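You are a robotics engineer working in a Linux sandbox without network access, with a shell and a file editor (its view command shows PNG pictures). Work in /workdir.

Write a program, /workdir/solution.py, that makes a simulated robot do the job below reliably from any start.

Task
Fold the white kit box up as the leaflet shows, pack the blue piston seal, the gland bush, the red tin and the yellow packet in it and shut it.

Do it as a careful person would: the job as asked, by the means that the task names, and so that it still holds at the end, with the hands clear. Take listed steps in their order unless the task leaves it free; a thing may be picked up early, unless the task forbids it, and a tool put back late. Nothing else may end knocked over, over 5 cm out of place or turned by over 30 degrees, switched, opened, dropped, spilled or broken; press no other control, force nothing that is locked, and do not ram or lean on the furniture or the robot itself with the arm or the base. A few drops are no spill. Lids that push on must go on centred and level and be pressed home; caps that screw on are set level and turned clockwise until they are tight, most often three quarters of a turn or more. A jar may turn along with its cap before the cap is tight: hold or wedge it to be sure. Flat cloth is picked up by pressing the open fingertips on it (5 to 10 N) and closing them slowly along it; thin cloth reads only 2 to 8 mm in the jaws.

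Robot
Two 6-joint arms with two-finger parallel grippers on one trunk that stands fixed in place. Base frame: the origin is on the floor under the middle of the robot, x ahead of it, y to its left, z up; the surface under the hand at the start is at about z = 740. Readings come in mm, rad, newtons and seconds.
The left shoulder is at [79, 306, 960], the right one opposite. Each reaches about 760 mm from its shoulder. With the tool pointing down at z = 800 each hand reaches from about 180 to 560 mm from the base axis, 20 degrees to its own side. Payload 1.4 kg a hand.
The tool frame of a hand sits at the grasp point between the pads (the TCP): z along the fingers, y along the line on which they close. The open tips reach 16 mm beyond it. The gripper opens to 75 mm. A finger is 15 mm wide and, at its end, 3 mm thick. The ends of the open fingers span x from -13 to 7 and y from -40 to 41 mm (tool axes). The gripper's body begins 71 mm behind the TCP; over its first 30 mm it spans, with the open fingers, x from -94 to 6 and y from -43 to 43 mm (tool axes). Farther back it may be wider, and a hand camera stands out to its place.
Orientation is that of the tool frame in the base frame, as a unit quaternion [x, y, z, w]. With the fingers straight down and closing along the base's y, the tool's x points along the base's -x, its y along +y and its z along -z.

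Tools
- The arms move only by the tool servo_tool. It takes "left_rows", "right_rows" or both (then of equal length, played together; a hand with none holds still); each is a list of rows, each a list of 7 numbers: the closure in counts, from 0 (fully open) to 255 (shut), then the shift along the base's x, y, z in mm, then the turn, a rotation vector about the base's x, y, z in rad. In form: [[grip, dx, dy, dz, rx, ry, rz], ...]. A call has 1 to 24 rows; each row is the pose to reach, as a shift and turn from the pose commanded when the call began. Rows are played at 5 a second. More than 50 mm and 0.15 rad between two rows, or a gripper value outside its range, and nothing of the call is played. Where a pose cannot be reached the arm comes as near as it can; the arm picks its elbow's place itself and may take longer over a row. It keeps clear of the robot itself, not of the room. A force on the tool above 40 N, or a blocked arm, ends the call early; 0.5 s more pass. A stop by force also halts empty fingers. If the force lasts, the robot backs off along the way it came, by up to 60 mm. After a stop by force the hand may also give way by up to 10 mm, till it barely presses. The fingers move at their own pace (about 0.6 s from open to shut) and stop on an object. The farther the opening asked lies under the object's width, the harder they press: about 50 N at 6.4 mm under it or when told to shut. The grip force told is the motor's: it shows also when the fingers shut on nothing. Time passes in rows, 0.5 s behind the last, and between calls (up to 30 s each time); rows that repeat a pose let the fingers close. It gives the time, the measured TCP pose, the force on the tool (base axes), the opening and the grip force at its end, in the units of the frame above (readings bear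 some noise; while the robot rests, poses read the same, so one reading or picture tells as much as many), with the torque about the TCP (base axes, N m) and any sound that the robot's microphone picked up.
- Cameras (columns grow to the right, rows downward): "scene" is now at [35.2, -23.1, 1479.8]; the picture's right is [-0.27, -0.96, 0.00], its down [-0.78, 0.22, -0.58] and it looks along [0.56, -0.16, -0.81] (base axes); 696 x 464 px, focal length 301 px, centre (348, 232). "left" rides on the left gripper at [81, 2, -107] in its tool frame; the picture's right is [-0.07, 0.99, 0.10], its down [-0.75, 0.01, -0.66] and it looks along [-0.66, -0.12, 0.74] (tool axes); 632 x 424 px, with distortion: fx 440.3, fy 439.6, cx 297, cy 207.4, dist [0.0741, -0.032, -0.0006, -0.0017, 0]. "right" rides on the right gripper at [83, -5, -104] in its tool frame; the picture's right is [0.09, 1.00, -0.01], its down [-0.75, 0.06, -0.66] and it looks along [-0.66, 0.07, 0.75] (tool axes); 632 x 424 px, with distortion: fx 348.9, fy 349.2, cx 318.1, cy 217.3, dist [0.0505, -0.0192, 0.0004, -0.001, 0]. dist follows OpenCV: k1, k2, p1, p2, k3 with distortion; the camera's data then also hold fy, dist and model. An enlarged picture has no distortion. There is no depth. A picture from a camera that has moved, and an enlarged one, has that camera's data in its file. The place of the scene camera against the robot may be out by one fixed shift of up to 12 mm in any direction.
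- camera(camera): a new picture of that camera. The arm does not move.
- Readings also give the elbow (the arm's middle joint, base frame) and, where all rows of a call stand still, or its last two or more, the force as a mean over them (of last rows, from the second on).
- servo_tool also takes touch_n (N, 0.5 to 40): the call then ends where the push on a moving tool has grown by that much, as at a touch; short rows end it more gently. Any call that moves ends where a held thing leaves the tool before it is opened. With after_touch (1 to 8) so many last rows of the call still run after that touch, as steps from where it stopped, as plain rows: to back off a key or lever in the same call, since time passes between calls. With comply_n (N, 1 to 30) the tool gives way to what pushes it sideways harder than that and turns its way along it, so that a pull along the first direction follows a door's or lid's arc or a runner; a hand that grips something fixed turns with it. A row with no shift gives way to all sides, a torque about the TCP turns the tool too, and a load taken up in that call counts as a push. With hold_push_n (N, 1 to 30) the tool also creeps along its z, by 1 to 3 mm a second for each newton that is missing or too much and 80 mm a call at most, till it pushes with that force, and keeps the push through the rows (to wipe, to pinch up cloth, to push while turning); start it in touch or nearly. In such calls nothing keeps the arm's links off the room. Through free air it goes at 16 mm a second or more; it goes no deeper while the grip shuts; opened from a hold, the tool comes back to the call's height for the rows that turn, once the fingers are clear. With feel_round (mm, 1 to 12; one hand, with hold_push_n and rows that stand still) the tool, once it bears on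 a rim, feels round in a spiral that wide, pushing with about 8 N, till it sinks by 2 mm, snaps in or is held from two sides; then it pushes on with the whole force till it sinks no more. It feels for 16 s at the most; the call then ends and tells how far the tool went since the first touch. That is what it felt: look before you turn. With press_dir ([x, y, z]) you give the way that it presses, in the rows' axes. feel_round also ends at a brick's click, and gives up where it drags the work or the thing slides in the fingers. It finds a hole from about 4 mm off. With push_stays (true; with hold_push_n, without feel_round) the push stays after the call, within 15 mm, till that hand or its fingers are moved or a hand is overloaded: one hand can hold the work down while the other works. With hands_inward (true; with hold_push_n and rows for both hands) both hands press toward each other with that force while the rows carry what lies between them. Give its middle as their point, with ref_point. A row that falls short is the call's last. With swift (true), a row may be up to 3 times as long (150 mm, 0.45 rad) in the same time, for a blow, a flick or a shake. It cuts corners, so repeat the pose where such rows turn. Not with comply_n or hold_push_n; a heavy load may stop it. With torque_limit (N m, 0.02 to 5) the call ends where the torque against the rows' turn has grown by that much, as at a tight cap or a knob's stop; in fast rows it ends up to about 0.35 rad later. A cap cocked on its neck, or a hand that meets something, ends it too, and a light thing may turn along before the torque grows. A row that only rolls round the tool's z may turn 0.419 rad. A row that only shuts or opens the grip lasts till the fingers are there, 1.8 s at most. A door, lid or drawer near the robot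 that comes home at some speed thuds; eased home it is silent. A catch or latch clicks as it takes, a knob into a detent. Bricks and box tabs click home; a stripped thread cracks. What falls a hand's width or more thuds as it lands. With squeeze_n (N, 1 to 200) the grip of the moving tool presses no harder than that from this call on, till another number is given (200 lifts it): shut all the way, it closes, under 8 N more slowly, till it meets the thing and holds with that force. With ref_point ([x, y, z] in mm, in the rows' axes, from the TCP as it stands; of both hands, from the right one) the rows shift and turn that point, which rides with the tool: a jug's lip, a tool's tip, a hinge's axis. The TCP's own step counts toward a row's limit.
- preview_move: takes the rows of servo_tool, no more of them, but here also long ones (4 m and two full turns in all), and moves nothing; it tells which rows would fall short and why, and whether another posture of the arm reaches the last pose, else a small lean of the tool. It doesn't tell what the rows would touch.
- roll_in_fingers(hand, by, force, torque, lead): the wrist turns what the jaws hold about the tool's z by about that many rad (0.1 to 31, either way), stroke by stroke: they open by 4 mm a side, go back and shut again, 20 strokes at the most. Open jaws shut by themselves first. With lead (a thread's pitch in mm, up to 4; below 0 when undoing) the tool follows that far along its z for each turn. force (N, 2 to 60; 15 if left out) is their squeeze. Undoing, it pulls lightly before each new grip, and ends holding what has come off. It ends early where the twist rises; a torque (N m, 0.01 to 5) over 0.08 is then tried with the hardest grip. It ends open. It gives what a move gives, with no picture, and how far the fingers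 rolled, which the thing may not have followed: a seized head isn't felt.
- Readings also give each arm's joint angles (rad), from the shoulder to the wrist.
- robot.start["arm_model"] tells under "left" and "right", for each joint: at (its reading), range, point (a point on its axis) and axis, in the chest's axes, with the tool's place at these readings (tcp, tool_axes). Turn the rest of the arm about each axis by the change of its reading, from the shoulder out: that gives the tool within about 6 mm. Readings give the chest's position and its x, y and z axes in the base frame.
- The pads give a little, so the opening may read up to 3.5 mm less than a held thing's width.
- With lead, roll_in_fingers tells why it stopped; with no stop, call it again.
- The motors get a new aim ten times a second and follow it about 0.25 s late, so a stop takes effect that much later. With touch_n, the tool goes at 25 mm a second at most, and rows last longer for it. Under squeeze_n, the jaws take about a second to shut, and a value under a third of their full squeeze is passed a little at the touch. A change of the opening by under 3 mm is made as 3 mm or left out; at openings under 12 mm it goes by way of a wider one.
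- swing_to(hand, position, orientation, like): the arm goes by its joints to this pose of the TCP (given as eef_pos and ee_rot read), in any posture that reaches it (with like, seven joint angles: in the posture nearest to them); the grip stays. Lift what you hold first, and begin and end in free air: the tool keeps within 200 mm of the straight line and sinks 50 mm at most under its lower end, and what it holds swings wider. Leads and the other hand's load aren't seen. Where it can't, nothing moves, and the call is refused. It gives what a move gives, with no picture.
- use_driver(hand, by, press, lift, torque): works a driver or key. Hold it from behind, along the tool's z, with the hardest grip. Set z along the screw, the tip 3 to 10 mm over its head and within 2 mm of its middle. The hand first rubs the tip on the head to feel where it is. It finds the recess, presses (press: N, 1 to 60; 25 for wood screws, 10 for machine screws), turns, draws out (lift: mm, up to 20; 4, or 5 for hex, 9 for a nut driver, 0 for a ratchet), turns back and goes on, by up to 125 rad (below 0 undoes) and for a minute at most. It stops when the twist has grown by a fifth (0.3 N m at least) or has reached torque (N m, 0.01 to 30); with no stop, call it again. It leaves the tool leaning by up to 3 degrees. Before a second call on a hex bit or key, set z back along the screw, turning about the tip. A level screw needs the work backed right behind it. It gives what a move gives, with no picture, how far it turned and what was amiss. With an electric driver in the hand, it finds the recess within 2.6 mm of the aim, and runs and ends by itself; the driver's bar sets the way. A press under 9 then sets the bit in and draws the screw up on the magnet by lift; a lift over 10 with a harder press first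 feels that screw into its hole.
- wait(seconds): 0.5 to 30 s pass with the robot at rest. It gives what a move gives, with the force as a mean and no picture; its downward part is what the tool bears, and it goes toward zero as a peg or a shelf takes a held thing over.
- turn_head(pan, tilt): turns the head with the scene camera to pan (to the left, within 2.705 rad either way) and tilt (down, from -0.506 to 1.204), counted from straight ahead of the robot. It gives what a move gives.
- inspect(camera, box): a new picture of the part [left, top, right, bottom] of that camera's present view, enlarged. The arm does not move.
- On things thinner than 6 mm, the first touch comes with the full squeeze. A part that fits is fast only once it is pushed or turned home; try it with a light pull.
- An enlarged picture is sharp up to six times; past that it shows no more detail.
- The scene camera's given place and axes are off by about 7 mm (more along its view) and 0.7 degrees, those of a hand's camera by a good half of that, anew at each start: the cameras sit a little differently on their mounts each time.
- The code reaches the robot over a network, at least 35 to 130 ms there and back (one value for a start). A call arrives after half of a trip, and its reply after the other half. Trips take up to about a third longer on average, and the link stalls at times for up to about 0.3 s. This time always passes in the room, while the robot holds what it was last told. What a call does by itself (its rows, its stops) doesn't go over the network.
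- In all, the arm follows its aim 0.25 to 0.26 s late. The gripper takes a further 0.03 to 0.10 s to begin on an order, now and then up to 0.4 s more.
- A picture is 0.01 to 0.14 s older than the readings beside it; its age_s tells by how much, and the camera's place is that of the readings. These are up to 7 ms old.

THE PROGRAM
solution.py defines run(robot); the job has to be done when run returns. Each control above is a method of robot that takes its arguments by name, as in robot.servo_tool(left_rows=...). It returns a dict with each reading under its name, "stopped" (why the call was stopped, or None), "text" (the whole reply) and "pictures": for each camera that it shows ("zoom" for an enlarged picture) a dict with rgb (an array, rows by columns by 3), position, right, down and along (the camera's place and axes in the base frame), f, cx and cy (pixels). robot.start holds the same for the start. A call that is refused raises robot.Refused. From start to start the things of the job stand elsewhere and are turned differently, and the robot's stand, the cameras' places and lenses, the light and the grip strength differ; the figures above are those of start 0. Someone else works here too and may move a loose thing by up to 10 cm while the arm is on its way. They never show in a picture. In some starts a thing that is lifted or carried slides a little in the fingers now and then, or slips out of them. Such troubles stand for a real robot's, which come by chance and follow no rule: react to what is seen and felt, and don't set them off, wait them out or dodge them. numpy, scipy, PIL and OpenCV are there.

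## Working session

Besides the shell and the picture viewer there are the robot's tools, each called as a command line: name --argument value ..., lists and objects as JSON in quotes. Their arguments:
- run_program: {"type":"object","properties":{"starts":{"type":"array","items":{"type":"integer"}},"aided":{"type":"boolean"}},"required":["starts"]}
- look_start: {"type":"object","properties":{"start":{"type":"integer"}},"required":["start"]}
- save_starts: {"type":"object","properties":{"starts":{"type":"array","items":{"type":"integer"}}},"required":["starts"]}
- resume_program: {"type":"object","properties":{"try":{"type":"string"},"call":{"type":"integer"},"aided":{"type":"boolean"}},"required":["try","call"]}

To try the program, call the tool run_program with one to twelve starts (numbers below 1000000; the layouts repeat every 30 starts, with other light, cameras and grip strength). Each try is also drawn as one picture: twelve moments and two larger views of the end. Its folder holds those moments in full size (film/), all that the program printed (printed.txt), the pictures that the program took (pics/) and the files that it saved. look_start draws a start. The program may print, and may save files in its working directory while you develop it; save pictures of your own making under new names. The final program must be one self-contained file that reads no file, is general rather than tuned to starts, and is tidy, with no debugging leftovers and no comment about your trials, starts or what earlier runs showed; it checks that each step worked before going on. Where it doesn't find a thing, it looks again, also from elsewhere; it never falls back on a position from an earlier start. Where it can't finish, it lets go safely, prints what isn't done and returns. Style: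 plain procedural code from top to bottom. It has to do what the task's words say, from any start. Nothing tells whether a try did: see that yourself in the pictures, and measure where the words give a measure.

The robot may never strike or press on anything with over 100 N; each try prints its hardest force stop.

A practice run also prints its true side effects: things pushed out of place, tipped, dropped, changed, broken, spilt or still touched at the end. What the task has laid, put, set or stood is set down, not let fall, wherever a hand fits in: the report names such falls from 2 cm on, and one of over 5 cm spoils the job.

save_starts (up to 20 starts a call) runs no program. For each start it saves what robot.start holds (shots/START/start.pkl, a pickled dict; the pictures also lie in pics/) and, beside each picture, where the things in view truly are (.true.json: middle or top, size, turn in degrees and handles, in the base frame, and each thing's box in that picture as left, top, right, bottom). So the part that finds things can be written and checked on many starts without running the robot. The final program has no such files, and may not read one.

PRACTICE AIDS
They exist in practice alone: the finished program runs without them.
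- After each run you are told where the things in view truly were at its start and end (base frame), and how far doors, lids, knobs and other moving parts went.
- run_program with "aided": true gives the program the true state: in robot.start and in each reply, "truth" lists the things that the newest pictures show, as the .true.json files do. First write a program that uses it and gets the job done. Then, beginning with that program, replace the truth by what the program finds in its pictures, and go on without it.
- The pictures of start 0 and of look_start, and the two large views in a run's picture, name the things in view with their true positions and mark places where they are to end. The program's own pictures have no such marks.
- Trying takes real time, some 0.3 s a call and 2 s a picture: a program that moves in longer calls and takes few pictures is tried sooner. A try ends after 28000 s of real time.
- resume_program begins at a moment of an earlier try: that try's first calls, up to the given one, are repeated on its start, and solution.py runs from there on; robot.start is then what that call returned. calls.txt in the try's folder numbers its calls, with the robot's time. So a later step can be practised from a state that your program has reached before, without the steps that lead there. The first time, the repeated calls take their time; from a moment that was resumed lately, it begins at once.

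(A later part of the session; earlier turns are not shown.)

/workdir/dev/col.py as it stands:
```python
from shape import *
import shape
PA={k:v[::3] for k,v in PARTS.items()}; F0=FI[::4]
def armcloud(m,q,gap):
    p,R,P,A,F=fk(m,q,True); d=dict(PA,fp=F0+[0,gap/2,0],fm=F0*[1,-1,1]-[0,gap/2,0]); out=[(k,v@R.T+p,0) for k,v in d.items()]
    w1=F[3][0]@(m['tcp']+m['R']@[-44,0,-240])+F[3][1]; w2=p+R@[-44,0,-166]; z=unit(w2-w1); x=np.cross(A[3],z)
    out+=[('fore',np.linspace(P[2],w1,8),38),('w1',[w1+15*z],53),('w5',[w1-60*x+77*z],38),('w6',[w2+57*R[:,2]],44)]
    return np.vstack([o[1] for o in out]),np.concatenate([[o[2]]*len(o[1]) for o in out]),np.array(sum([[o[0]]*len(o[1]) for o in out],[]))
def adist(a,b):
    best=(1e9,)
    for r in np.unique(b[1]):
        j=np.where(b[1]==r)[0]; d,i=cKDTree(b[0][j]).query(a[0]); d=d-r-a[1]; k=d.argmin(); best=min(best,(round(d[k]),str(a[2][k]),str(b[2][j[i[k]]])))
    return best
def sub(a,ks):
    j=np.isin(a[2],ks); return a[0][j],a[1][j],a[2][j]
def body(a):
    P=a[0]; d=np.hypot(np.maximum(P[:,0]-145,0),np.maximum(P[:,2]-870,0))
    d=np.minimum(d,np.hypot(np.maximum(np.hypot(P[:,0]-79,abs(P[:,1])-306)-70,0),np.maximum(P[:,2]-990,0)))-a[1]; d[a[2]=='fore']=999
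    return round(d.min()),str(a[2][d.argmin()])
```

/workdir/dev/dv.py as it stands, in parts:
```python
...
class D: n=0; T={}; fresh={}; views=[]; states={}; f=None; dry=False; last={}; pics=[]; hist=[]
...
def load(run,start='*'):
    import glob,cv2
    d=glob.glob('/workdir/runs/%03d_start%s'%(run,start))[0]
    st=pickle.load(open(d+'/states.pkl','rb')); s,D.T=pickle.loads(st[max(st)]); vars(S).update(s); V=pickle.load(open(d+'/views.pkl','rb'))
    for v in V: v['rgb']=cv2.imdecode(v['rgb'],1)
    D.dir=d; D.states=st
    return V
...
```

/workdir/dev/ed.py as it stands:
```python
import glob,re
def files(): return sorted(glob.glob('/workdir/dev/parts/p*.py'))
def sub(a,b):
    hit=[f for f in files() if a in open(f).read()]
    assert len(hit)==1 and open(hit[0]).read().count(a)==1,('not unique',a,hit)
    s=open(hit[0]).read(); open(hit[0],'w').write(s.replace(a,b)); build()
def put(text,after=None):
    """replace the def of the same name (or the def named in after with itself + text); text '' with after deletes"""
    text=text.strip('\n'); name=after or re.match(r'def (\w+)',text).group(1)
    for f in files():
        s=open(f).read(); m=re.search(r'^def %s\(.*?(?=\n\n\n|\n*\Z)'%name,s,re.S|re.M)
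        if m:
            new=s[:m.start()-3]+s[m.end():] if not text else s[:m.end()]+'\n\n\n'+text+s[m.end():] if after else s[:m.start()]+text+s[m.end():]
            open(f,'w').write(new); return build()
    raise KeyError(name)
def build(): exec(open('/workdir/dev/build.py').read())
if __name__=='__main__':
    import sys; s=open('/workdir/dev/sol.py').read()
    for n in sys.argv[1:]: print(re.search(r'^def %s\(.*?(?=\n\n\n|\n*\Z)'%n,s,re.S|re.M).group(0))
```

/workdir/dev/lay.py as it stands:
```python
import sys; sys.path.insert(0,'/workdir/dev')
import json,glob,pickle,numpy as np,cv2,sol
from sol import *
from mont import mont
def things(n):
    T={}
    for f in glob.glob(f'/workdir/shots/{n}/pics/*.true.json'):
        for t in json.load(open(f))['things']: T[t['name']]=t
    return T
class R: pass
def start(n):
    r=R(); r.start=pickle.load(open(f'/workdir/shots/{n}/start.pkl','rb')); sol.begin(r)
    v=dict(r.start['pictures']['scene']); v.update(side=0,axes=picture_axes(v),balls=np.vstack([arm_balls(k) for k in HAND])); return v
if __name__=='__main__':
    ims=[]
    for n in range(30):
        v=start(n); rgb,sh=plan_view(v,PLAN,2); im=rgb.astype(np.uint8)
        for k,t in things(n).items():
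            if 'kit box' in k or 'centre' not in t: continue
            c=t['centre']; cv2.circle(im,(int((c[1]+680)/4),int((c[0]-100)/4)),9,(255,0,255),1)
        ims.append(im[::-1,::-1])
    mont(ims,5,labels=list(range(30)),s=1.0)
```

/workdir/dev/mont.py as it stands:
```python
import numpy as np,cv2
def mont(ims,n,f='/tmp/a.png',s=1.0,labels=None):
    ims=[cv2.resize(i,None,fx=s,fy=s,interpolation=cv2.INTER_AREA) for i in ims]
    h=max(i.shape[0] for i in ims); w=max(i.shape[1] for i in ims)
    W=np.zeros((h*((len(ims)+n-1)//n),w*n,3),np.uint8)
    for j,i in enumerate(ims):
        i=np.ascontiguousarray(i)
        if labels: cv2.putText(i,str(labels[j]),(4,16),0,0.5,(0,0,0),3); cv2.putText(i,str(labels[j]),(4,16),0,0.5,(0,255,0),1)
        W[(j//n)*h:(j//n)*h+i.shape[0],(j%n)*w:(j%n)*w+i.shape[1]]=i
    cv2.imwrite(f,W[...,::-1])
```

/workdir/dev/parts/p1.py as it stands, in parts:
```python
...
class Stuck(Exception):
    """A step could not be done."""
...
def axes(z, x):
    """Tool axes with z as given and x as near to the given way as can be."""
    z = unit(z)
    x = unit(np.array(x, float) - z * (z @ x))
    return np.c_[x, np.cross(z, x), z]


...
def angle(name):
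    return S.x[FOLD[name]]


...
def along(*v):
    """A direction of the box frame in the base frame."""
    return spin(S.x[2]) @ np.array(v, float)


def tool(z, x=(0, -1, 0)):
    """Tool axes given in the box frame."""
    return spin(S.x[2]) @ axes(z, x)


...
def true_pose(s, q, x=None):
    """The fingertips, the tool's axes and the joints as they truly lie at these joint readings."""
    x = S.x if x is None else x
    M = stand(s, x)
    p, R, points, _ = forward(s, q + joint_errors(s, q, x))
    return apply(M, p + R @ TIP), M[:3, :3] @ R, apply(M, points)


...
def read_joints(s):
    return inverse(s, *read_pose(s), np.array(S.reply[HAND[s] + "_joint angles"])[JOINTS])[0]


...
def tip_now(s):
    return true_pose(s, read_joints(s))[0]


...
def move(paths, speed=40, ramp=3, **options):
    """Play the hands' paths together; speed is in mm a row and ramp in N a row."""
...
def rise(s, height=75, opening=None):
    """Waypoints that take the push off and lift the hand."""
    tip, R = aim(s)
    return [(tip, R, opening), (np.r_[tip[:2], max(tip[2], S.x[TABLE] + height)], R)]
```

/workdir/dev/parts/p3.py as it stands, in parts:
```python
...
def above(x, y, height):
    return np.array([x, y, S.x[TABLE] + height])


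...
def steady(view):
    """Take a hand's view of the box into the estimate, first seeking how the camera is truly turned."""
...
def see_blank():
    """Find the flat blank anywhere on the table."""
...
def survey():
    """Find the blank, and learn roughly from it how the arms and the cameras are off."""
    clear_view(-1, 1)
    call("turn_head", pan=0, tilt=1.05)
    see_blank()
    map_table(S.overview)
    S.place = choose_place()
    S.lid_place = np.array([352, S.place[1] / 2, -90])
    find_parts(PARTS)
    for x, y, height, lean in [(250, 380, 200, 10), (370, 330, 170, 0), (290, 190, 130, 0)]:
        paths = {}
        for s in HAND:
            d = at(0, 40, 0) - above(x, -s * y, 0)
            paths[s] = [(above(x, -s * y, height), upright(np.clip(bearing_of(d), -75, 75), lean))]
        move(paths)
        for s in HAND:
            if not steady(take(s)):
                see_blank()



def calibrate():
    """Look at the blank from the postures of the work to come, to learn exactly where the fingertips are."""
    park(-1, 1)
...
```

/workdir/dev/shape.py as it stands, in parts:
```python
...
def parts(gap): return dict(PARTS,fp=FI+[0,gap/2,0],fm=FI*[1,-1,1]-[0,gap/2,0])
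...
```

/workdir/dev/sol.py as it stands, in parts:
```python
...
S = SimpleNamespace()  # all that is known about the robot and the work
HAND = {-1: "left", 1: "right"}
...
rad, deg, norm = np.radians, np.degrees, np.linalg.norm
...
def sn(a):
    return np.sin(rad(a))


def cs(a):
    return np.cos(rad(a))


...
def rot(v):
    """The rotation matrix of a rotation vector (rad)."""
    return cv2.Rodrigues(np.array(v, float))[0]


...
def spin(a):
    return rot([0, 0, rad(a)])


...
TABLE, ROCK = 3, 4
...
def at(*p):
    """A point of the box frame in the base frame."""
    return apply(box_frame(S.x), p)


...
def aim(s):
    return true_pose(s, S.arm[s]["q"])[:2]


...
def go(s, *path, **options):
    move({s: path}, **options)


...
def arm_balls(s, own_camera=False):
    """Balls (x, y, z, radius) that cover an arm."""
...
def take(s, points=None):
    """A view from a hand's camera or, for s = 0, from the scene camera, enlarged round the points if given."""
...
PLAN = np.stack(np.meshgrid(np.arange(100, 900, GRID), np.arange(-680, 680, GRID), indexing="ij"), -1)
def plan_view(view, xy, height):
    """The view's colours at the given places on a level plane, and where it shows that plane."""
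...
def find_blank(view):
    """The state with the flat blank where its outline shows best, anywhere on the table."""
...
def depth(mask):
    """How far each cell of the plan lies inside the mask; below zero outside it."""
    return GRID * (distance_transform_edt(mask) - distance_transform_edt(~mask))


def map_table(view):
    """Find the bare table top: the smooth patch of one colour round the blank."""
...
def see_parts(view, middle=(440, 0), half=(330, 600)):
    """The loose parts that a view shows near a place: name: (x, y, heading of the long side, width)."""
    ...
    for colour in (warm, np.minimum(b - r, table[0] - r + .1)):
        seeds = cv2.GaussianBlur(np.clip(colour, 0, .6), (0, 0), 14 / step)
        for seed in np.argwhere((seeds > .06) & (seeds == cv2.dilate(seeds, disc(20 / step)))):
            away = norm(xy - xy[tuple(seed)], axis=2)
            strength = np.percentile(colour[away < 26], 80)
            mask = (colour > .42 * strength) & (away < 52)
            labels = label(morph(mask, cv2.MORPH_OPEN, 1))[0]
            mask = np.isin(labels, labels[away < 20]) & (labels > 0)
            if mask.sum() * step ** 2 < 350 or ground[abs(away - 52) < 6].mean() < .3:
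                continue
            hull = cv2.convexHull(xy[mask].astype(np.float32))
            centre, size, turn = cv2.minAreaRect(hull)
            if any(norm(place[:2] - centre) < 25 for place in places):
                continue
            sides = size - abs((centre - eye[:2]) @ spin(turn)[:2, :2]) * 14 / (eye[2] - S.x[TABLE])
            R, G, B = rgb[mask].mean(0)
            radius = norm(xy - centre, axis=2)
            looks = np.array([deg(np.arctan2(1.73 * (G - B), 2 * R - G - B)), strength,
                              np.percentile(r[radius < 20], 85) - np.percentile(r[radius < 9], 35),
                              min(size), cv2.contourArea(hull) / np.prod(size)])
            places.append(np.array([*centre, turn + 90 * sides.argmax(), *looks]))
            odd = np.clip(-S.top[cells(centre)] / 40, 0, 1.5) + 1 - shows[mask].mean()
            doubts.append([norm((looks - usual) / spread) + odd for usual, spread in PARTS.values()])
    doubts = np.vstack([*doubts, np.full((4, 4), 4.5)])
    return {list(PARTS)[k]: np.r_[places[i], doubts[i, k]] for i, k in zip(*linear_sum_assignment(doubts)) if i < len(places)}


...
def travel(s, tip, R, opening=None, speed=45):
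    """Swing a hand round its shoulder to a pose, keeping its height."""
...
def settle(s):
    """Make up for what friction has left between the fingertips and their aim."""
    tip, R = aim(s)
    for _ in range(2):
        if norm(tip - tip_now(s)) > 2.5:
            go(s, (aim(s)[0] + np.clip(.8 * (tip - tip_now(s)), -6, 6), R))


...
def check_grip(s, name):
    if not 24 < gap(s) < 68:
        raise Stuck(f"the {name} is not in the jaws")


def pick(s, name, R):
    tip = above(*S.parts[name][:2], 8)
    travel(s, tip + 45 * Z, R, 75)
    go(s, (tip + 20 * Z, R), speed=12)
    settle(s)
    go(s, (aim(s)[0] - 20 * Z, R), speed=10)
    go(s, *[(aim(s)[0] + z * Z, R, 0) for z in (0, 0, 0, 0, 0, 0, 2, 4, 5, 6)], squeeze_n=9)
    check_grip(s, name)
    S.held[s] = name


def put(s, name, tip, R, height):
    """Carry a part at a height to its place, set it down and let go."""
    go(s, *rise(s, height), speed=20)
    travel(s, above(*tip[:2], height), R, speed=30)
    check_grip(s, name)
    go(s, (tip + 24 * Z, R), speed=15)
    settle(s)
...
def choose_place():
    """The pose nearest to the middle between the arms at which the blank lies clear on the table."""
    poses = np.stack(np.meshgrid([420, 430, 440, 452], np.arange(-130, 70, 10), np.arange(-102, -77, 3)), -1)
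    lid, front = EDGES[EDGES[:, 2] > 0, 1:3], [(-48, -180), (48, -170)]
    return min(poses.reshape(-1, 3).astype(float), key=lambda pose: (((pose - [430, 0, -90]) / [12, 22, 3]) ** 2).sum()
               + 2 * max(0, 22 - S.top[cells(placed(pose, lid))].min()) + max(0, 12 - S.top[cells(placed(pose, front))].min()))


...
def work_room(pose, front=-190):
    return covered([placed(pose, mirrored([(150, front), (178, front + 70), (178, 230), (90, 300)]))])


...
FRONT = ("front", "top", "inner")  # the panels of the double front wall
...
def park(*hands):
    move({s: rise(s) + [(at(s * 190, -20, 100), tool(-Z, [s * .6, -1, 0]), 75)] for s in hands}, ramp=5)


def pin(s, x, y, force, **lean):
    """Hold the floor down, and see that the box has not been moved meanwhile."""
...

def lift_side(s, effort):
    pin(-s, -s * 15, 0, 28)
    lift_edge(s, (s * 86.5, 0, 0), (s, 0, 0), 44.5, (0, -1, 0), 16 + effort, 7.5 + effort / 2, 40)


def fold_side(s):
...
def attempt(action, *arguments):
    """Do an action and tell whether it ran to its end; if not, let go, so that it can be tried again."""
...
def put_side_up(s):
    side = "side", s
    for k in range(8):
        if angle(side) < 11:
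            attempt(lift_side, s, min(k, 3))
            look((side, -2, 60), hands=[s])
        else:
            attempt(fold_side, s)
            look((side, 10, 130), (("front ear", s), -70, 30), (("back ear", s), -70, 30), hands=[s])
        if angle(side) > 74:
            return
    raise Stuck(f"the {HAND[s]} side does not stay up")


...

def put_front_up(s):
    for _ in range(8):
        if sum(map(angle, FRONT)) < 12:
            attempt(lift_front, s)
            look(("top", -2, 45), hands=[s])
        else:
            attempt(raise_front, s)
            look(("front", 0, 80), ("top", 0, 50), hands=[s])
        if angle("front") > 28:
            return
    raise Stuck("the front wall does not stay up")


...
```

```bash
cd /workdir
python3 - <<'E'
import sys; sys.path.insert(0,'dev')
from ed import *
put('''
def lift_edge(s, crease, out, length, camera, down, upward, top):
    """Break a crease: slide a fingertip along the table hard against the panel's cut edge, and wipe it upward."""
    out, crease = along(*out), at(*crease)
    R = axes(-out * sn(15) - Z * cs(15), along(*camera))
    origin = crease - 10 * R[:, 1] * np.sign(R[:, 1] @ out)
    edge = origin + out * length
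    path = rise(s) + [(edge + 12 * out + 75 * Z, R, 20)] if norm((aim(s)[0] - edge)[:2]) > 40 else []
    go(s, *path, *[(edge + 11 * out + z * Z, R, 20) for z in (20, 12, 6)], (edge + 9 * out, R))
    path = [(edge + d * out, R, 20, -f * out - down * Z) for d, f in [(9, 0), (5, 0), (0, 6), (0, 10), (0, 13), (0, 16), (0, 16)]]
    for a, inward, share in [(0, 16, .5), (4, 16, 1), (12, 16, 1), (20, 16, .9), (top - 5, 14, .75), (top, 13, .65)]:
        Q = rot(np.cross(out, Z) * rad(a))
        path.append((origin + Q @ out * length, R, 20, Q @ (upward * share * Z - inward * out)))
    tip, Q, push = *aim(-s), S.arm[-s]["push"]
    move({s: path, -s: [(tip, Q, None, push - p[3] * [.4, .4, 0]) for p in path]}, ramp=7.5)
    move({s: [(path[-1][0] + 8 * out, R), (edge + 20 * out + (length * sn(top) + 8) * Z, R)],
          -s: [(tip, Q, None, push)]}, ramp=6)
''')
put('''
def lift_side(s, effort):
    pin(-s, -s * 15, 0, 28)
    lift_edge(s, (s * 86.5, 0, 0), (s, 0, 0), 44.5, (0, -1, 0), 7.5 + effort, 12 + effort, 38)
''')
put('''
def lift_front(s, effort):
    pin(-s, -s * 4, 28, 25, ahead=3)
    lift_edge(s, (s * 44, -74, 0), (0, -1, 0), 96, (s, 0, 0), 7.5 + effort, 7 + effort, 30)
''')
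put('''
def put_front_up(s):
    for k in range(9):
        flat = sum(map(angle, FRONT)) < 14
        attempt(lift_front, s, k % 4) if flat else attempt(raise_front, s)
        go(s, *rise(s), (at(s * 135, -115, 75), tool(-Z, [s, -.2, 0]), 75))
        look(*[("top", -2, 60)] if flat else [("front", 0, 80), ("top", 0, 50)], hands=[s])
        if angle("front") > 28:
            return
    raise Stuck("the front wall does not stay up")
''')
sub("attempt(lift_side, s, min(k, 3))","attempt(lift_side, s, k % 4)")
put('''
def feel_height(s):
    """Touch the card with upright fingertips, to learn how high they truly are."""
    def height(x):
        return true_pose(s, read_joints(s), x)[0][2] - x[TABLE]

    for _ in range(2):
        R = tool(-Z, [s * .3, -1, 0])
        go(s, *[(at(s * 110, 0, z), R, 0) for z in (25, 15, 8, 3)], *[(at(s * 110, 0, 3), R, 0, -9 * Z)] * 2, speed=20)
        J = np.array([(height(S.x + d) - height(S.x)) / .01 for d in .01 * np.eye(len(S.x))])
        gain, miss = S.cov @ J / (J @ S.cov @ J + .5), 2.4 - height(S.x)
        S.x, S.cov = S.x + gain * miss, S.cov - np.outer(gain, J @ S.cov)
        if abs(miss) < 3:
            break
    park(s)
''',after='survey')
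sub('''            if not steady(take(s)):
                see_blank()


def look(''','''            if not steady(take(s)):
                see_blank()
    for s in HAND:
        feel_height(s)


def look(''')
put('''
def pick(s, name, R):
    """Set the open fingertips on the table round a part, raise them a little and grip it gently."""
    tip = above(*S.parts[name][:2], 0)
    travel(s, tip + 55 * Z, R, 75)
    go(s, (tip + 30 * Z, R), speed=12)
    settle(s)
    tip = aim(s)[0] - 30 * Z
    go(s, (tip, R), (tip, R, 75, -6 * Z), speed=10)
    tip[2] = tip_now(s)[2]
    if tip[2] > S.x[TABLE] + 11:
        raise Stuck(f"a finger has landed on the {name}")
    go(s, (tip + 6 * Z, R), ramp=6)
    go(s, *[(tip + z * Z, R, 0) for z in (6, 6, 6, 6, 6, 6, 8, 10, 11, 12)], squeeze_n=9)
    check_grip(s, name)
    S.held[s] = name
''')
import re
s=open('dev/parts/p3.py').read(); open('dev/parts/p3.py','w').write(re.sub(r'\n{4,}','\n\n\n',s)); build()
E
cat dev/vv.py | head -20; python3 dev/lg.py 67 14 6 0 4
```

```text
import sys; sys.path.insert(0,'/workdir/dev')
import dv,cv2
from mont import mont
a=sys.argv[1:]; V=dv.load(int(a[0]),a[1]); ns=a[2].split(',')
P=[(n,v) for n in ns for v in V if v['n']==int(n.rstrip('r'))]
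mont([v['rgb'] if n[-1]=='r' else dv.draw(v) for n,v in P],int(a[3]) if len(a)>3 else 3,s=float(a[4]) if len(a)>4 else .8,labels=['%s %.2f'%(n,v.get('share',0)) for n,v in P])
== start14 =[342 126 -121]; place [430 0 -90]; pickg38; pickg48; pickg46; D [425 99 -121]; =[445 95 -119]; T -90 [423 9 -90 ]; =[413 -6 -95]; T -90 [412 -22 -90 ]; =[411 -21 -92]; D [430 0 -92]; =[436 14 -93]; D [430 0 -93]; =[430 2 -93]; 
  141 unsteady -1 0.53
 ; =[428 2 -93]; 157:L6; 162:L44; 178:L84 LF-30 LB-30; 186:R0; 191:R5; 196:R43; 214:R89 RF-38 RB-38; 227:R90 RF90 RB89; 241:L85 LF90 LB89; 257:T19/?; 267:F19 T24 0.53; 281:F44/? T29/?; 296lt; 299lt; 301 roll_front t487 [436 -4 -94 0] F90 T75 I106; clickclick; 310:F89 T100/86 I93 0.55; 313 tip_box t511 [349 -3 -91 13] T86 I95; 319 raise_lid t526 [352 -3 -90 0] B90 Lid9 RW5; 328 twist_wings t552 [350 -17 -84 0] B36 Lid0 LW52 RW62; 331:B36 LW52 RW62; 
  NOTE 337 right hand out of reach, approached as far as the arm can: row 17 (row 17: joint 4 at its end (1 is at the shoulder); short by 6.0 mm and 0.0
 ; 340 twist_flap t581 [350 -17 -85 0] Lid5 Fl61; 342:B37 Fl62/?; 346:rock33; 360:LW93 rock33; 366:rock33; 382:RW103/92 rock33; 391:B33/?; 
  PRINT carry_in: the yellow packet is not where it was seen
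 ; place [430 0 -90]; 
  PRINT carry_in: the yellow packet is not where it was seen
 ; place [430 0 -90]; 
  PRINT carry_in: the yellow packet is not where it was seen
 ; place [430 0 -90]; 
  PRINT carry_in: the yellow packet is not where it was seen
 ; place [430 0 -90]; 
  PRINT carry_in: the yellow packet is not where it was seen
 ; place [430 0 -90]; 
  PRINT Gave up because the yellow packet cannot be brought into the box. Not done: pack the yellow packet, pack the blue piston seal, pack the gland bu
 ; 520 end real995 t881 [351 -16 -84 0] Lid0 LW93 RW92
== start6 =[301 234 -67]; place [430 0 -90]; 
  12 unsteady 1 0.91
 ; =[301 230 -67]; pickg44; pickg38; D [380 89 -67]; =[396 69 -64]; T -90 [379 144 -90 ]; =[368 157 -85]; T 210 [368 152 -90 ]; =[368 151 -87]; D [430 0 -87]; =[436 -14 -82]; T -90 [435 8 -90 ]; =[431 16 -88]; D [430 0 -88]; =[429 -3 -88]; 120:L3; 125:L42; 141:L86 LF-36 LB-36; 149:R0; 154:R4; 159:R42; 175:R85 RF-36 RB-36; 188:R86 RF90 RB89; 202:L87 LF90 LB89; 210:T19; 224:F13/? T28/?; 227:T28/20; 242:F40/? T31/?; 245:T31/19 I0/13; 258lt; 259lt; 261lt; 263 roll_front t451 [433 -11 -89 0] F90 T72 I108; clickclick; 282:F91/? T98/? I91/?; 286 tip_box t494 [352 -3 -90 13] T86 I95; 293 raise_lid t512 [353 -1 -89 0] B84 Lid9 RW4; 302 twist_wings t539 [339 -12 -84 0] B34 Lid0 LW53 RW59; 305:B34 LW53 RW59 0.50; 314 twist_flap t567 [339 -12 -84 0] B37 Lid4 Fl62; 316:B37 Fl64/?; 320:rock32; 334:LW93 rock32; 340:LW93 rock32; 362:RW111/? rock32; 373:B32/? RW111/93 0.54; pickg38; 387:LW93 RW111/93; 
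  PRINT carry_in: the blue piston seal is not where it was seen
 ; 406:RW111/93; place [430 0 -90]; 
  PRINT carry_in: the blue piston seal is not where it was seen
 ; place [430 0 -90]; 
  PRINT carry_in: the blue piston seal is not where it was seen
 ; place [430 0 -90]; 
  PRINT carry_in: the blue piston seal is not where it was seen
 ; place [430 0 -90]; 
  PRINT carry_in: the blue piston seal is not where it was seen
 ; place [430 0 -90]; 
  PRINT Gave up because the blue piston seal cannot be brought into the box. Not done: pack the blue piston seal, pack the gland bush, pack the red tin,
 ; 452 end real918 t776 [357 -16 -89 0]
== start0 =[480 -205 45 ]; place [420 -100 -96]; pickg39; pickg48; D [499 -186 45]; =[516 -178 47 ]; T 210 [561 -159 -0]; =[585 -140 7]; pickg48; 89lt; pickg41; D [445 -100 7]; =[438 -102 4]; T 210 [472 -110 -29]; =[515 -110 -17]; D [495 -170 -17]; =[490 -179 -19]; T -90 [399 -107 -57]; =[378 -107 -51]; pickg39; D [458 -227 -51]; =[466 -236 -48]; T -90 [424 -102 -96 ]; =[404 -89 -86]; T -90 [404 -61 -96 ]; =[398 -56 -92]; T -90 [399 -44 -96 ]; =[396 -41 -93]; D [420 -100 -93]; =[425 -111 -93]; D [420 -100 -93]; =[417 -92 -93]; 
  204 unsteady -1 0.55
 ; =[418 -92 -93]; 217:L0; 222:L0; 227:L0; 232:L1; 237:L2; 242:L5; 247:L10; 263:L54 LF0 LB0; 
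  PRINT Gave up because the left side does not stay up. Not done: fold the box, pack the yellow packet, pack the blue piston seal, pack the gland bush, 
 ; 268 end real519 t453 [419 -94 -93 0] L54
== start4 =[485 142 71]; place [430 0 -90]; pickg48; pickg36; pickg44; pickg52; D [511 104 71]; =[524 86 69]; T 210 [551 117 29]; =[568 145 33]; D [488 5 33]; =[475 -6 26]; T 210 [515 -1 -12]; =[552 18 -7]; D [492 18 -7]; =[465 26 -12]; T 210 [499 4 -51]; =[532 5 -46]; T -90 [484 126 -90 ]; =[491 137 -78]; T -90 [488 172 -90 ]; =[487 171 -85]; D [467 111 -85]; =[463 96 -85]; T -90 [462 110 -90 ]; =[462 107 -87]; D [430 0 -87]; =[427 -5 -84]; T -90 [426 11 -90 ]; =[426 14 -88]; D [430 0 -88]; =[434 -11 -87]; 207:L14; 225:L88 LF-38 LB-38; 233:R4; 238:R44; 257:R89 RF-38 RB-38; 270:R90 RF90 RB89; 284:L89 LF90 LB90; 292:T28; 293lt; 307:F43/? T28/?; 325 roll_front t552 [441 -5 -87 0] F90 T70 I110; clickclick; 333:F89 T97/84 I95; 336 tip_box t573 [352 8 -89 14] T84 I96; 342 raise_lid t588 [354 10 -89 0] B88 Lid9 RW3; 351 twist_wings t615 [348 6 -90 0] B36 Lid0 LW55 RW56; 354:B36 LW62/55 RW56; 356:LW62/55; 363 twist_flap t643 [349 6 -90 0] B38 Lid4 Fl62; 365:B38 Fl63/?; 
  PRINT Gave up because the box is not to be seen. Not done: fold the box, pack the yellow packet, pack the blue piston seal, pack the gland bush, pack 
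 ; 391 end real828 t687 [361 7 -90 33] B33 Lid0
```

View /workdir/runs/067_start14/film.png

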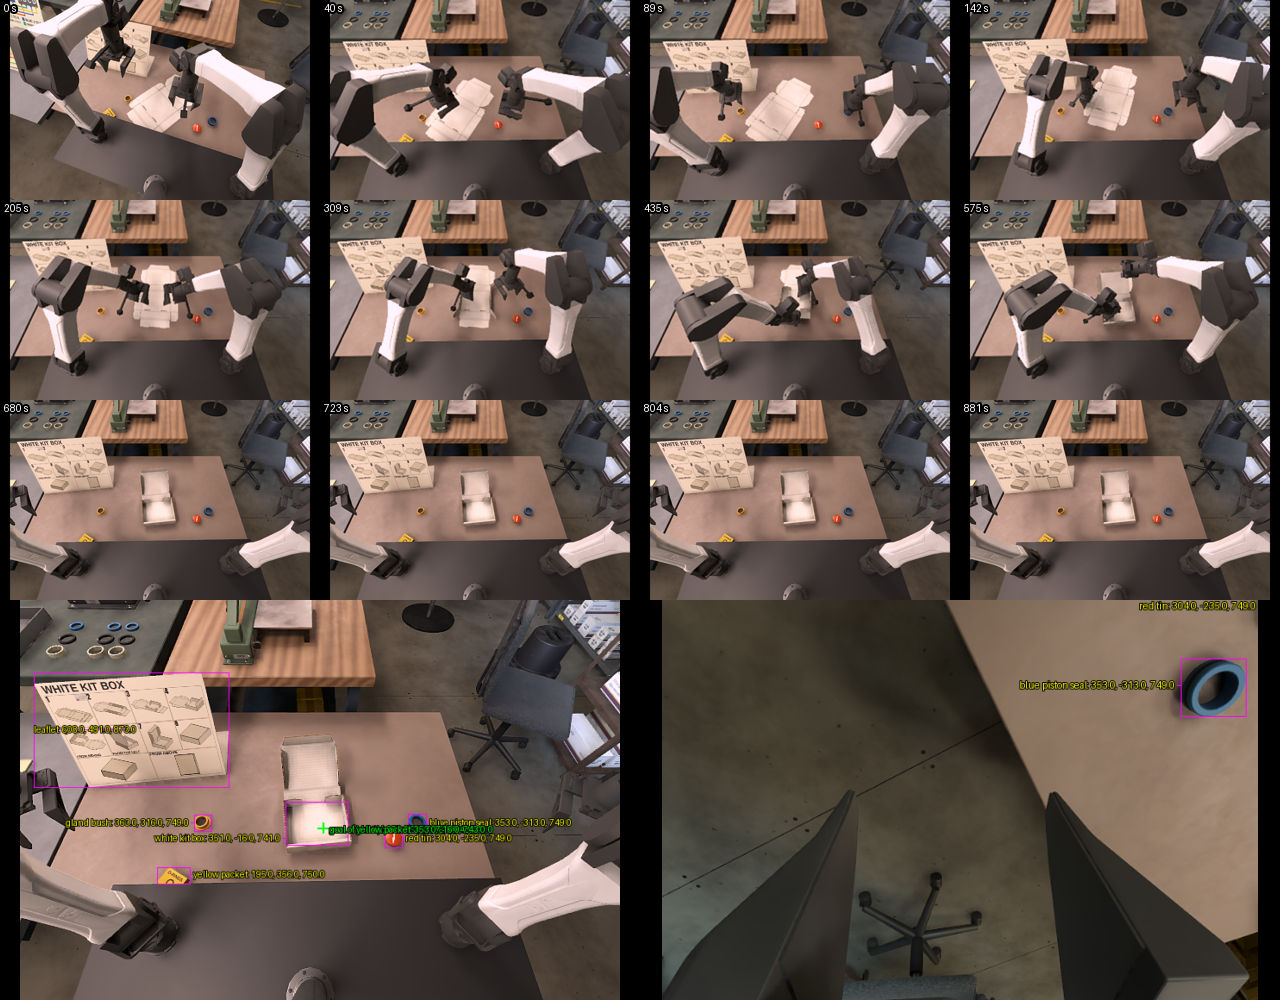

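```bash
cd /workdir && cat > /tmp/t5.py <<'E'
import sys,pickle; sys.path.insert(0,'/workdir/dev')
import dv,sol,numpy as np
from sol import *
dv.load(67,14); last=None
for n,st,r in pickle.load(open(dv.D.dir+'/hist.pkl','rb')):
    S.reply=r
    L=[t for t in r.get('truth',[]) if t['name']=='leaflet']
    if L:
        c=L[0]['centre']
        if last is None: print(L[0])
        if last is None or norm(np.array(c)-last[1])>1: print(n,'since',last and last[0],st[-3:],c,L[0]['yaw'])
        last=n,c
    if last:
        b=arm_balls(-1); d=(b[:,:3]-last[1])@spin(dv.D.T['leaflet']['yaw'])
        k=(b[:,1]>220)&(b[:,2]-b[:,3]<1020)
        if k.any() and (b[k,0]+b[k,3]).max()>530: print('   ',n,st[-3:-1],b[k][(b[k,0]+b[k,3]).argmax()].round())
E
python3 /tmp/t5.py; grep -h leaflet -A12 shots/*/pics/*scene*.true.json | head -0; python3 - <<'E'
import json,glob
for n in range(30):
    for f in glob.glob(f'/workdir/shots/{n}/pics/*scene*.true.json'):
        d=json.load(open(f)); d=d if isinstance(d,list) else d.get('things',d)
        print(n,[(t['centre'][:2],t['yaw']) for t in d if t['name']=='leaflet'],end='; ')
E
```

```text
{'name': 'leaflet', 'centre': [595.0, 466.0, 873.0], 'size': [420.0, 193.0, 265.0], 'yaw': -88.0, 'tilt': 0, 'foot_top_z': [740.0, 1005.0]}
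1 since None ['run', 'survey', 'clear_view'] [595.0, 466.0, 873.0] -88.0
    99 ['slide', 'travel'] [ 500.  267. 1050.   66.]
103 since 99 ['stand_back', 'travel', 'go'] [601.0, 467.0, 873.0] -86.0
    140 ['go', 'run'] [613. 319. 957.  62.]
    145 ['go', 'run'] [ 570.  233. 1000.   62.]
    163 ['attempt', 'fold_side'] [486. 239. 972.  62.]
    164 ['fold_side', 'crank'] [486. 231. 987.  62.]
    236 ['fold_ears', 'fold_ear'] [ 486.  223. 1047.   62.]
    239 ['attempt', 'fold_ears'] [ 486.  245. 1045.   62.]
    242 ['pin', 'hold'] [ 486.  245. 1045.   62.]
254 since 126 ['put_front_up', 'look', 'clear_view'] [608.0, 491.0, 873.0] -84.0
    321 ['attempt', 'twist_wings'] [490. 229. 924.  62.]
    322 ['attempt', 'twist_wings'] [ 551.  254. 1009.   66.]
    347 ['attempt', 'fold_wing'] [492. 235. 938.  52.]
    348 ['fold_wing', 'crank'] [494. 224. 944.  52.]
    349 ['fold_wing', 'crank'] [479. 236. 979.  62.]
    350 ['fold_wing', 'crank'] [479. 233. 980.  62.]
    351 ['fold_wing', 'crank'] [480. 230. 982.  62.]
    352 ['fold_wing', 'crank'] [481. 224. 981.  62.]
    357 ['fold_wing', 'crank'] [ 480.  238. 1017.   62.]
0 []; 1 []; 2 []; 3 []; 4 []; 5 []; 6 []; 7 []; 8 []; 9 []; 10 []; 11 []; 12 []; 13 []; 14 []; 15 []; 16 []; 17 []; 18 []; 19 []; 20 []; 21 []; 22 []; 23 []; 24 []; 25 []; 26 []; 27 []; 28 []; 29 []; 
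```

```bash
cd /workdir && cat /tmp/t.py; cat dev/dr.py; cat dev/mont.py; ls shots | wc -l; ls runs | cut -d_ -f1 | uniq -c | awk '$1>3'
```

```text
import sys,time; sys.path.insert(0,'/workdir/dev')
from dr import *
import lay
sol.take=lambda *a:None; sol.see_blank=lambda:None; sol.steady=lambda v:True
sol.see_parts=lambda *a:{k:v.copy() for k,v in S.parts.items()}
sol.check_grip=lambda *a:None; _d=sol.slide
def dd(g,e): N.append("%s%d,%d,%d"%("DFL"[0 if not e else 1+(e[1]>0)],*g[-1])); _d(g,e)
sol.slide=dd
import dr
for n in map(int,sys.argv[1:]):
    sol.read_joints=dr._rj
    v=lay.start(n); T=lay.things(n); S.x[3]=T['white kit box']['foot_top_z'][0]; x=S.x=find_blank(v); map_table(v)
    setup(); S.x=x; S.place=choose_place(); S.lid_place=np.array([352,S.place[1]/2,-90]); S.parts={k:np.array(T[k]['centre'][:2]+[T[k]['yaw']]) for k in PARTS}; P0=dict(S.parts); N=[]
    r=attempt(lambda:(clear_view(-1,1),make_room(),calibrate()))
    print(n,S.place,*N,[(k[0],*S.parts[k][:2].astype(int).tolist()) for k in PARTS if S.parts[k] is not P0[k]],r,flush=True)
"""dry runs of the new lib"""
import sys,pickle,traceback; sys.path.insert(0,'/workdir/dev')
import numpy as np, sol
from sol import *
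from col import armcloud,adist,sub,body
np.set_printoptions(precision=1,suppress=True,linewidth=220)
W=[]
def oldm(s): m=S.model[s]; return dict(at=m['at'],pt=m['point'],ax=m['axis'],tcp=m['tcp'],R=m['R'])
def check(rows,every=3):
    tag=[x.name for x in traceback.extract_stack() if x.filename.endswith('sol.py') and x.name not in('go','move')][-1:]
    for i in sorted(set(range(0,len(rows),every))|{len(rows)-1}):
        st=rows[i]; qc={s:a['q']+tip_jacobian(s,a['q'])@a['push']/STIFFNESS for s,a in st.items()}
        C=[[armcloud(oldm(s),q[s],st[s]['gap']) for s in HAND] for q in ({s:st[s]['q'] for s in HAND},qc)]; ks=['w1','w5','w6','cam','fore']
        for kind,lim,v in [('real',15,adist(*C[0])),('cmd',18,adist(sub(C[1][0],ks),sub(C[1][1],ks))),('body',24,min(body(c) for c in C[1])),('low',30,min((round((c[0][:,2]-c[1])[c[2]==k].min()-S.x[3]),k) for c in C[0] for k in('cam','body','w5'))),
            ('joint',1,min((round(deg(np.minimum(qc[s]-S.model[s]['range'][0],S.model[s]['range'][1]-qc[s]))[j]),s,j) for s in HAND for j in range(6)))]:
            if v[0]<lim: W.append((''.join(tag),kind,v,i))
def report():
    B={}
    for t,k,v,i in W: B[t,k]=min(B.get((t,k),v+(i,)),v+(i,))
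    W.clear(); return ' ; '.join('%s %s %s'%(t,k,','.join(map(str,v))) for (t,k),v in B.items())
class Fake:
    def __init__(s): s.start=pickle.load(open('/workdir/shots/16/start.pkl','rb')); s.t=0
    def __getattr__(s,k):
        def f(**a):
            s.t+=.7+.2*len(a.get('left_rows',a.get('right_rows',[]))); return dict(s.start,stopped=None,text='')
        return f
_plan=sol.plan; _rj=sol.read_joints
def cplan(*a):
    r=_plan(*a); check(r); return r
def setup():
    sol.read_joints=_rj; sol.begin(Fake()); sol.read_joints=lambda s:S.arm[s]['q']; sol.plan=cplan
def attempt(f):
    try: f()
    except Stuck as e: W.append(([x.name for x in traceback.extract_tb(e.__traceback__) if x.name not in('go','move','plan','cplan')][-1],'IK',(str(e)[4:],),0))
    return report()
def front_lift(s): lift_edge(s,(s*48,-74,0),(0,-1,0),96,(s,0,0),13,3.5,28)
def tray():
    for s in (-1,1):
        hold(-s,-s*15,0,28); lift_edge(s,(s*86.5,0,0),(s,0,0),44.5,(0,-1,0),15,6.5,40); fold_side(s)
        if s<0: park(1)
    for s in (1,-1):
        hold(-s,-s*33,-15,16,turn=0); fold_ear(s,-1); fold_ear(s,1); nudge_side(s); park(-1)
def front(s=-1):
    hold(-s,-s*4,28,25,ahead=3); front_lift(s); raise_front(s); S.x[[FOLD['front'],FOLD['top']]]=43,25; roll_front(s); latch_front(s)
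def lid(s=1):
    S.x[FOLD['back']]=35; go(-s,(at(-s*45,-70,90),tool([s*.35,0,-1],[-s,0,0]))); tip_box(-s,S.x[:3]); raise_lid(s); twist_wings(s); hold(s,s*32,-15,20,30,5,70); twist_flap(-s)
def wings():
    S.x[FOLD['back']]=35; S.x[ROCK]=33
    lay_lid(1); fold_wing(-1); let_lid_up(1); park(1); lay_lid(-1); fold_wing(1); let_lid_up(-1); park(-1); set_tray_down(1)
def shut(s=-1): S.x[FOLD['back']]=35; shut_lid(s)
def test(f,pose):
    setup(); S.x[:3]=pose; sol.plan=_plan
    try: park(-1,1)
    except Stuck: return 'park'
    sol.plan=cplan; return attempt(f)
import numpy as np,cv2
def mont(ims,n,f='/tmp/a.png',s=1.0,labels=None):
    ims=[cv2.resize(i,None,fx=s,fy=s,interpolation=cv2.INTER_AREA) for i in ims]
    h=max(i.shape[0] for i in ims); w=max(i.shape[1] for i in ims)
    W=np.zeros((h*((len(ims)+n-1)//n),w*n,3),np.uint8)
    for j,i in enumerate(ims):
        i=np.ascontiguousarray(i)
        if labels: cv2.putText(i,str(labels[j]),(4,16),0,0.5,(0,0,0),3); cv2.putText(i,str(labels[j]),(4,16),0,0.5,(0,255,0),1)
        W[(j//n)*h:(j//n)*h+i.shape[0],(j%n)*w:(j%n)*w+i.shape[1]]=i
    cv2.imwrite(f,W[...,::-1])
40
      6 061
      6 065
      6 067
```

```bash
cd /workdir && cat dev/lay.py; cat > /tmp/t6.py <<'E'
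import sys,time,pickle; sys.path.insert(0,'/workdir/dev')
from dr import *
import lay,cv2
from mont import mont
ims=[]; out={}
for n in range(30):
    v=lay.start(n); T=lay.things(n); S.x[3]=T['white kit box']['foot_top_z'][0]; x=S.x=find_blank(v); map_table(v); p=choose_place()
    rgb,sh=plan_view(v,PLAN,0); im=np.ascontiguousarray(rgb.astype(np.uint8))
    im[abs(S.top-8)<=4]=(255,0,0); im[abs(depth(work_room(p)))<=4]=(0,0,255); im[::25,20::25]=(0,255,0); im[100,::2]=(0,255,0)
    ims.append(im[170::-1,::-1])
mont(ims,5,s=1,labels=range(30))
E
python3 /tmp/t6.py
```

```text
import sys; sys.path.insert(0,'/workdir/dev')
import json,glob,pickle,numpy as np,cv2,sol
from sol import *
from mont import mont
def things(n):
    T={}
    for f in glob.glob(f'/workdir/shots/{n}/pics/*.true.json'):
        for t in json.load(open(f))['things']: T[t['name']]=t
    return T
class R: pass
def start(n):
    r=R(); r.start=pickle.load(open(f'/workdir/shots/{n}/start.pkl','rb')); sol.begin(r)
    v=dict(r.start['pictures']['scene']); v.update(side=0,axes=picture_axes(v),balls=np.vstack([arm_balls(k) for k in HAND])); return v
if __name__=='__main__':
    ims=[]
    for n in range(30):
        v=start(n); rgb,sh=plan_view(v,PLAN,2); im=rgb.astype(np.uint8)
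        for k,t in things(n).items():
            if 'kit box' in k or 'centre' not in t: continue
            c=t['centre']; cv2.circle(im,(int((c[1]+680)/4),int((c[0]-100)/4)),9,(255,0,255),1)
        ims.append(im[::-1,::-1])
    mont(ims,5,labels=list(range(30)),s=1.0)
```

View /tmp/a.png

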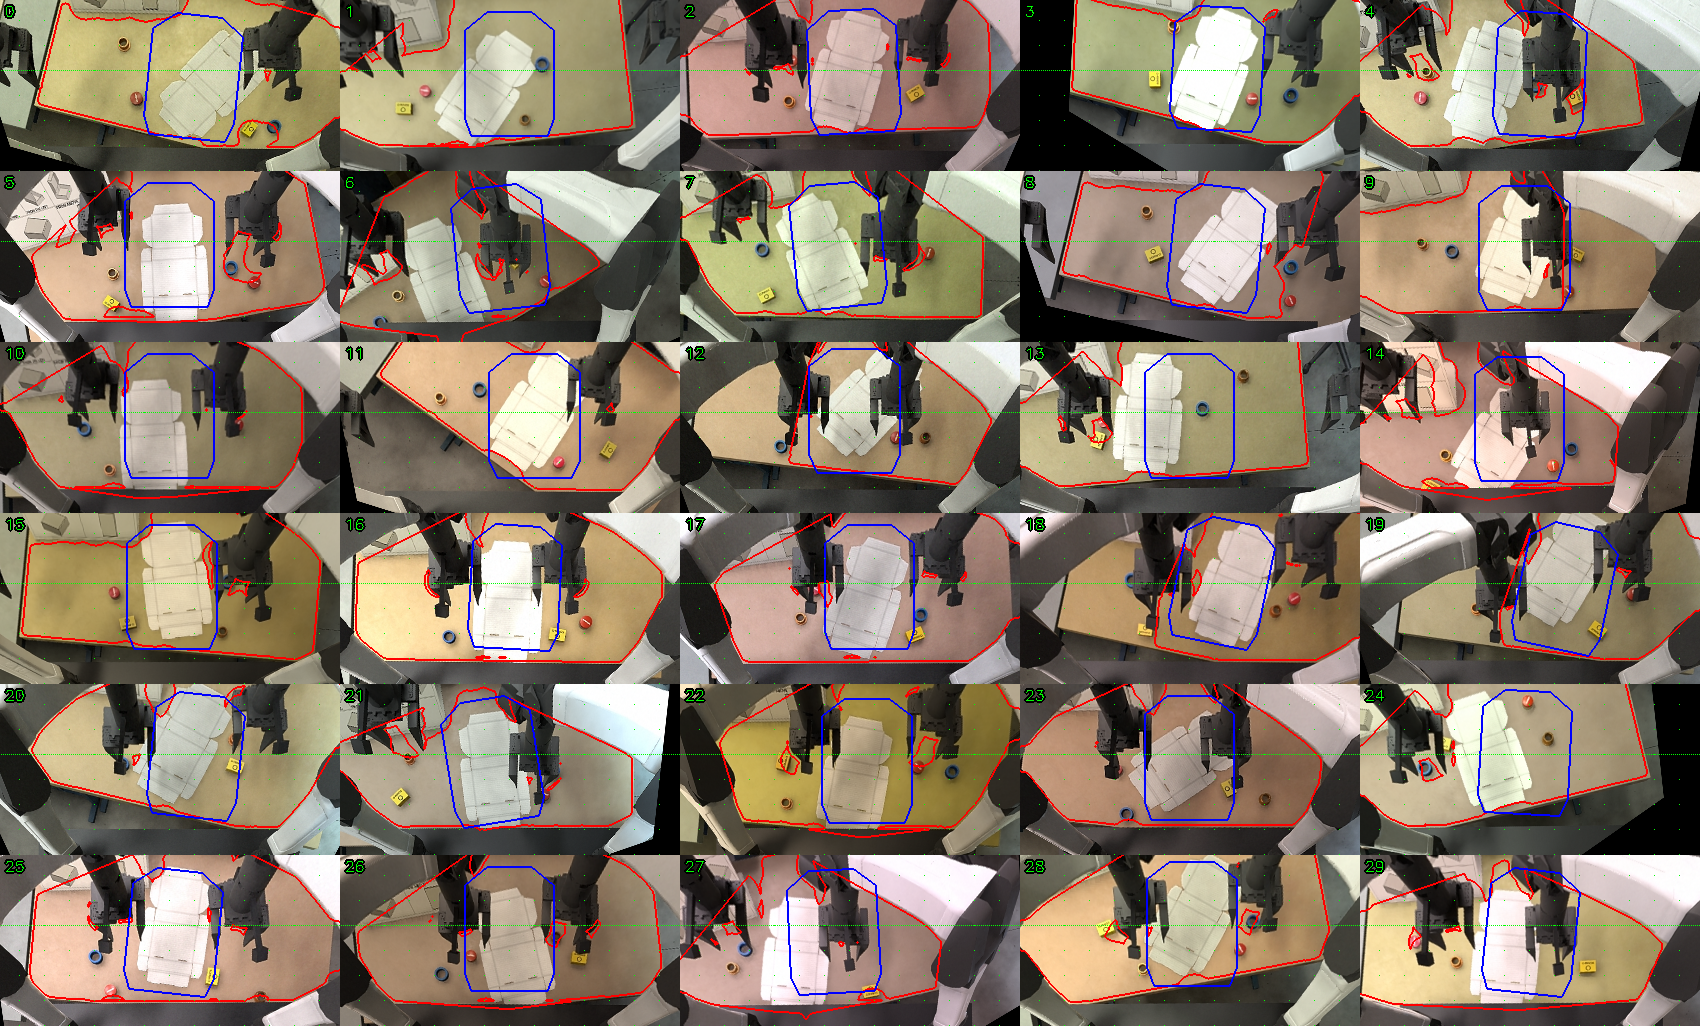

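```bash
cd /workdir && cat > /tmp/t7.py <<'E'
import sys,pickle; sys.path.insert(0,'/workdir/dev')
import dv,sol,numpy as np,inspect
from sol import *
from mont import mont
V=dv.load(67,6)
src=inspect.getsource(sol.see_parts).replace("            if mask.sum()","            print('seed',xy[tuple(seed)],round(strength,2),mask.sum()*step**2,ground[abs(away - 52) < 6].mean())\n            if mask.sum()").replace("    doubts = np.vstack","    print(table,bare.sum(),[p.round(2).tolist() for p in places],doubts)\n    doubts = np.vstack")
exec(src,vars(sol))
ims=[]
for v in V:
    if 392<v['n']<415 and v['side']:
        p=S.parts['blue piston seal']; print(v['n'],p,sol.see_parts(v,p[:2],(140,140))); ims.append(v['rgb'])
mont(ims,2)
E
python3 /tmp/t7.py
```

```text
seed [274.6 453.1] 0.46 628.125 0.6093189964157706
seed [184.6 501.9] 0.6 1156.25 0.9804936305732485
[4.9 4.7 4.6] 11674 [[278.54, 451.32, 172.65, 26.96, 0.46, 0.1, 19.32, 0.74], [173.35, 505.6, 90.0, -137.21, 0.6, 0.03, 50.0, 0.81]] [[np.float64(9.424439295111812), np.float64(23.483148333672734), np.float64(7.839985168156282), np.float64(7.469472391438976)], [np.float64(31.079169044228994), np.float64(1.4656695597593503), np.float64(20.41666032298102), np.float64(27.712329496858214)]]
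400 [ 183.3  506.9  118.1 -144.4    0.4    0.2   39.9    0.8    2.9] {'blue piston seal': array([ 173.3,  505.6,   90. , -137.2,    0.6,    0. ,   50. ,    0.8,    1.5])}
seed [275.8 450.6] 0.5 657.8125 0.6062413951353832
seed [185.8 500.6] 0.6 1160.9375 0.98328025477707
[4.9 4.8 4.6] 12063 [[278.61, 449.0, 172.23, 27.16, 0.5, 0.19, 20.44, 0.75], [174.6, 504.35, 90.0, -137.14, 0.6, 0.03, 50.0, 0.81]] [[np.float64(9.15058418145389), np.float64(23.436185354600234), np.float64(7.776688869196068), np.float64(7.079823599916548)], [np.float64(31.06792617057276), np.float64(1.4728350189290782), np.float64(20.406416801127797), np.float64(27.700332465261933)]]
410 [ 183.3  506.9  118.1 -144.4    0.4    0.2   39.9    0.8    2.9] {'blue piston seal': array([ 174.6,  504.4,   90. , -137.1,    0.6,    0. ,   50. ,    0.8,    1.5])}
```

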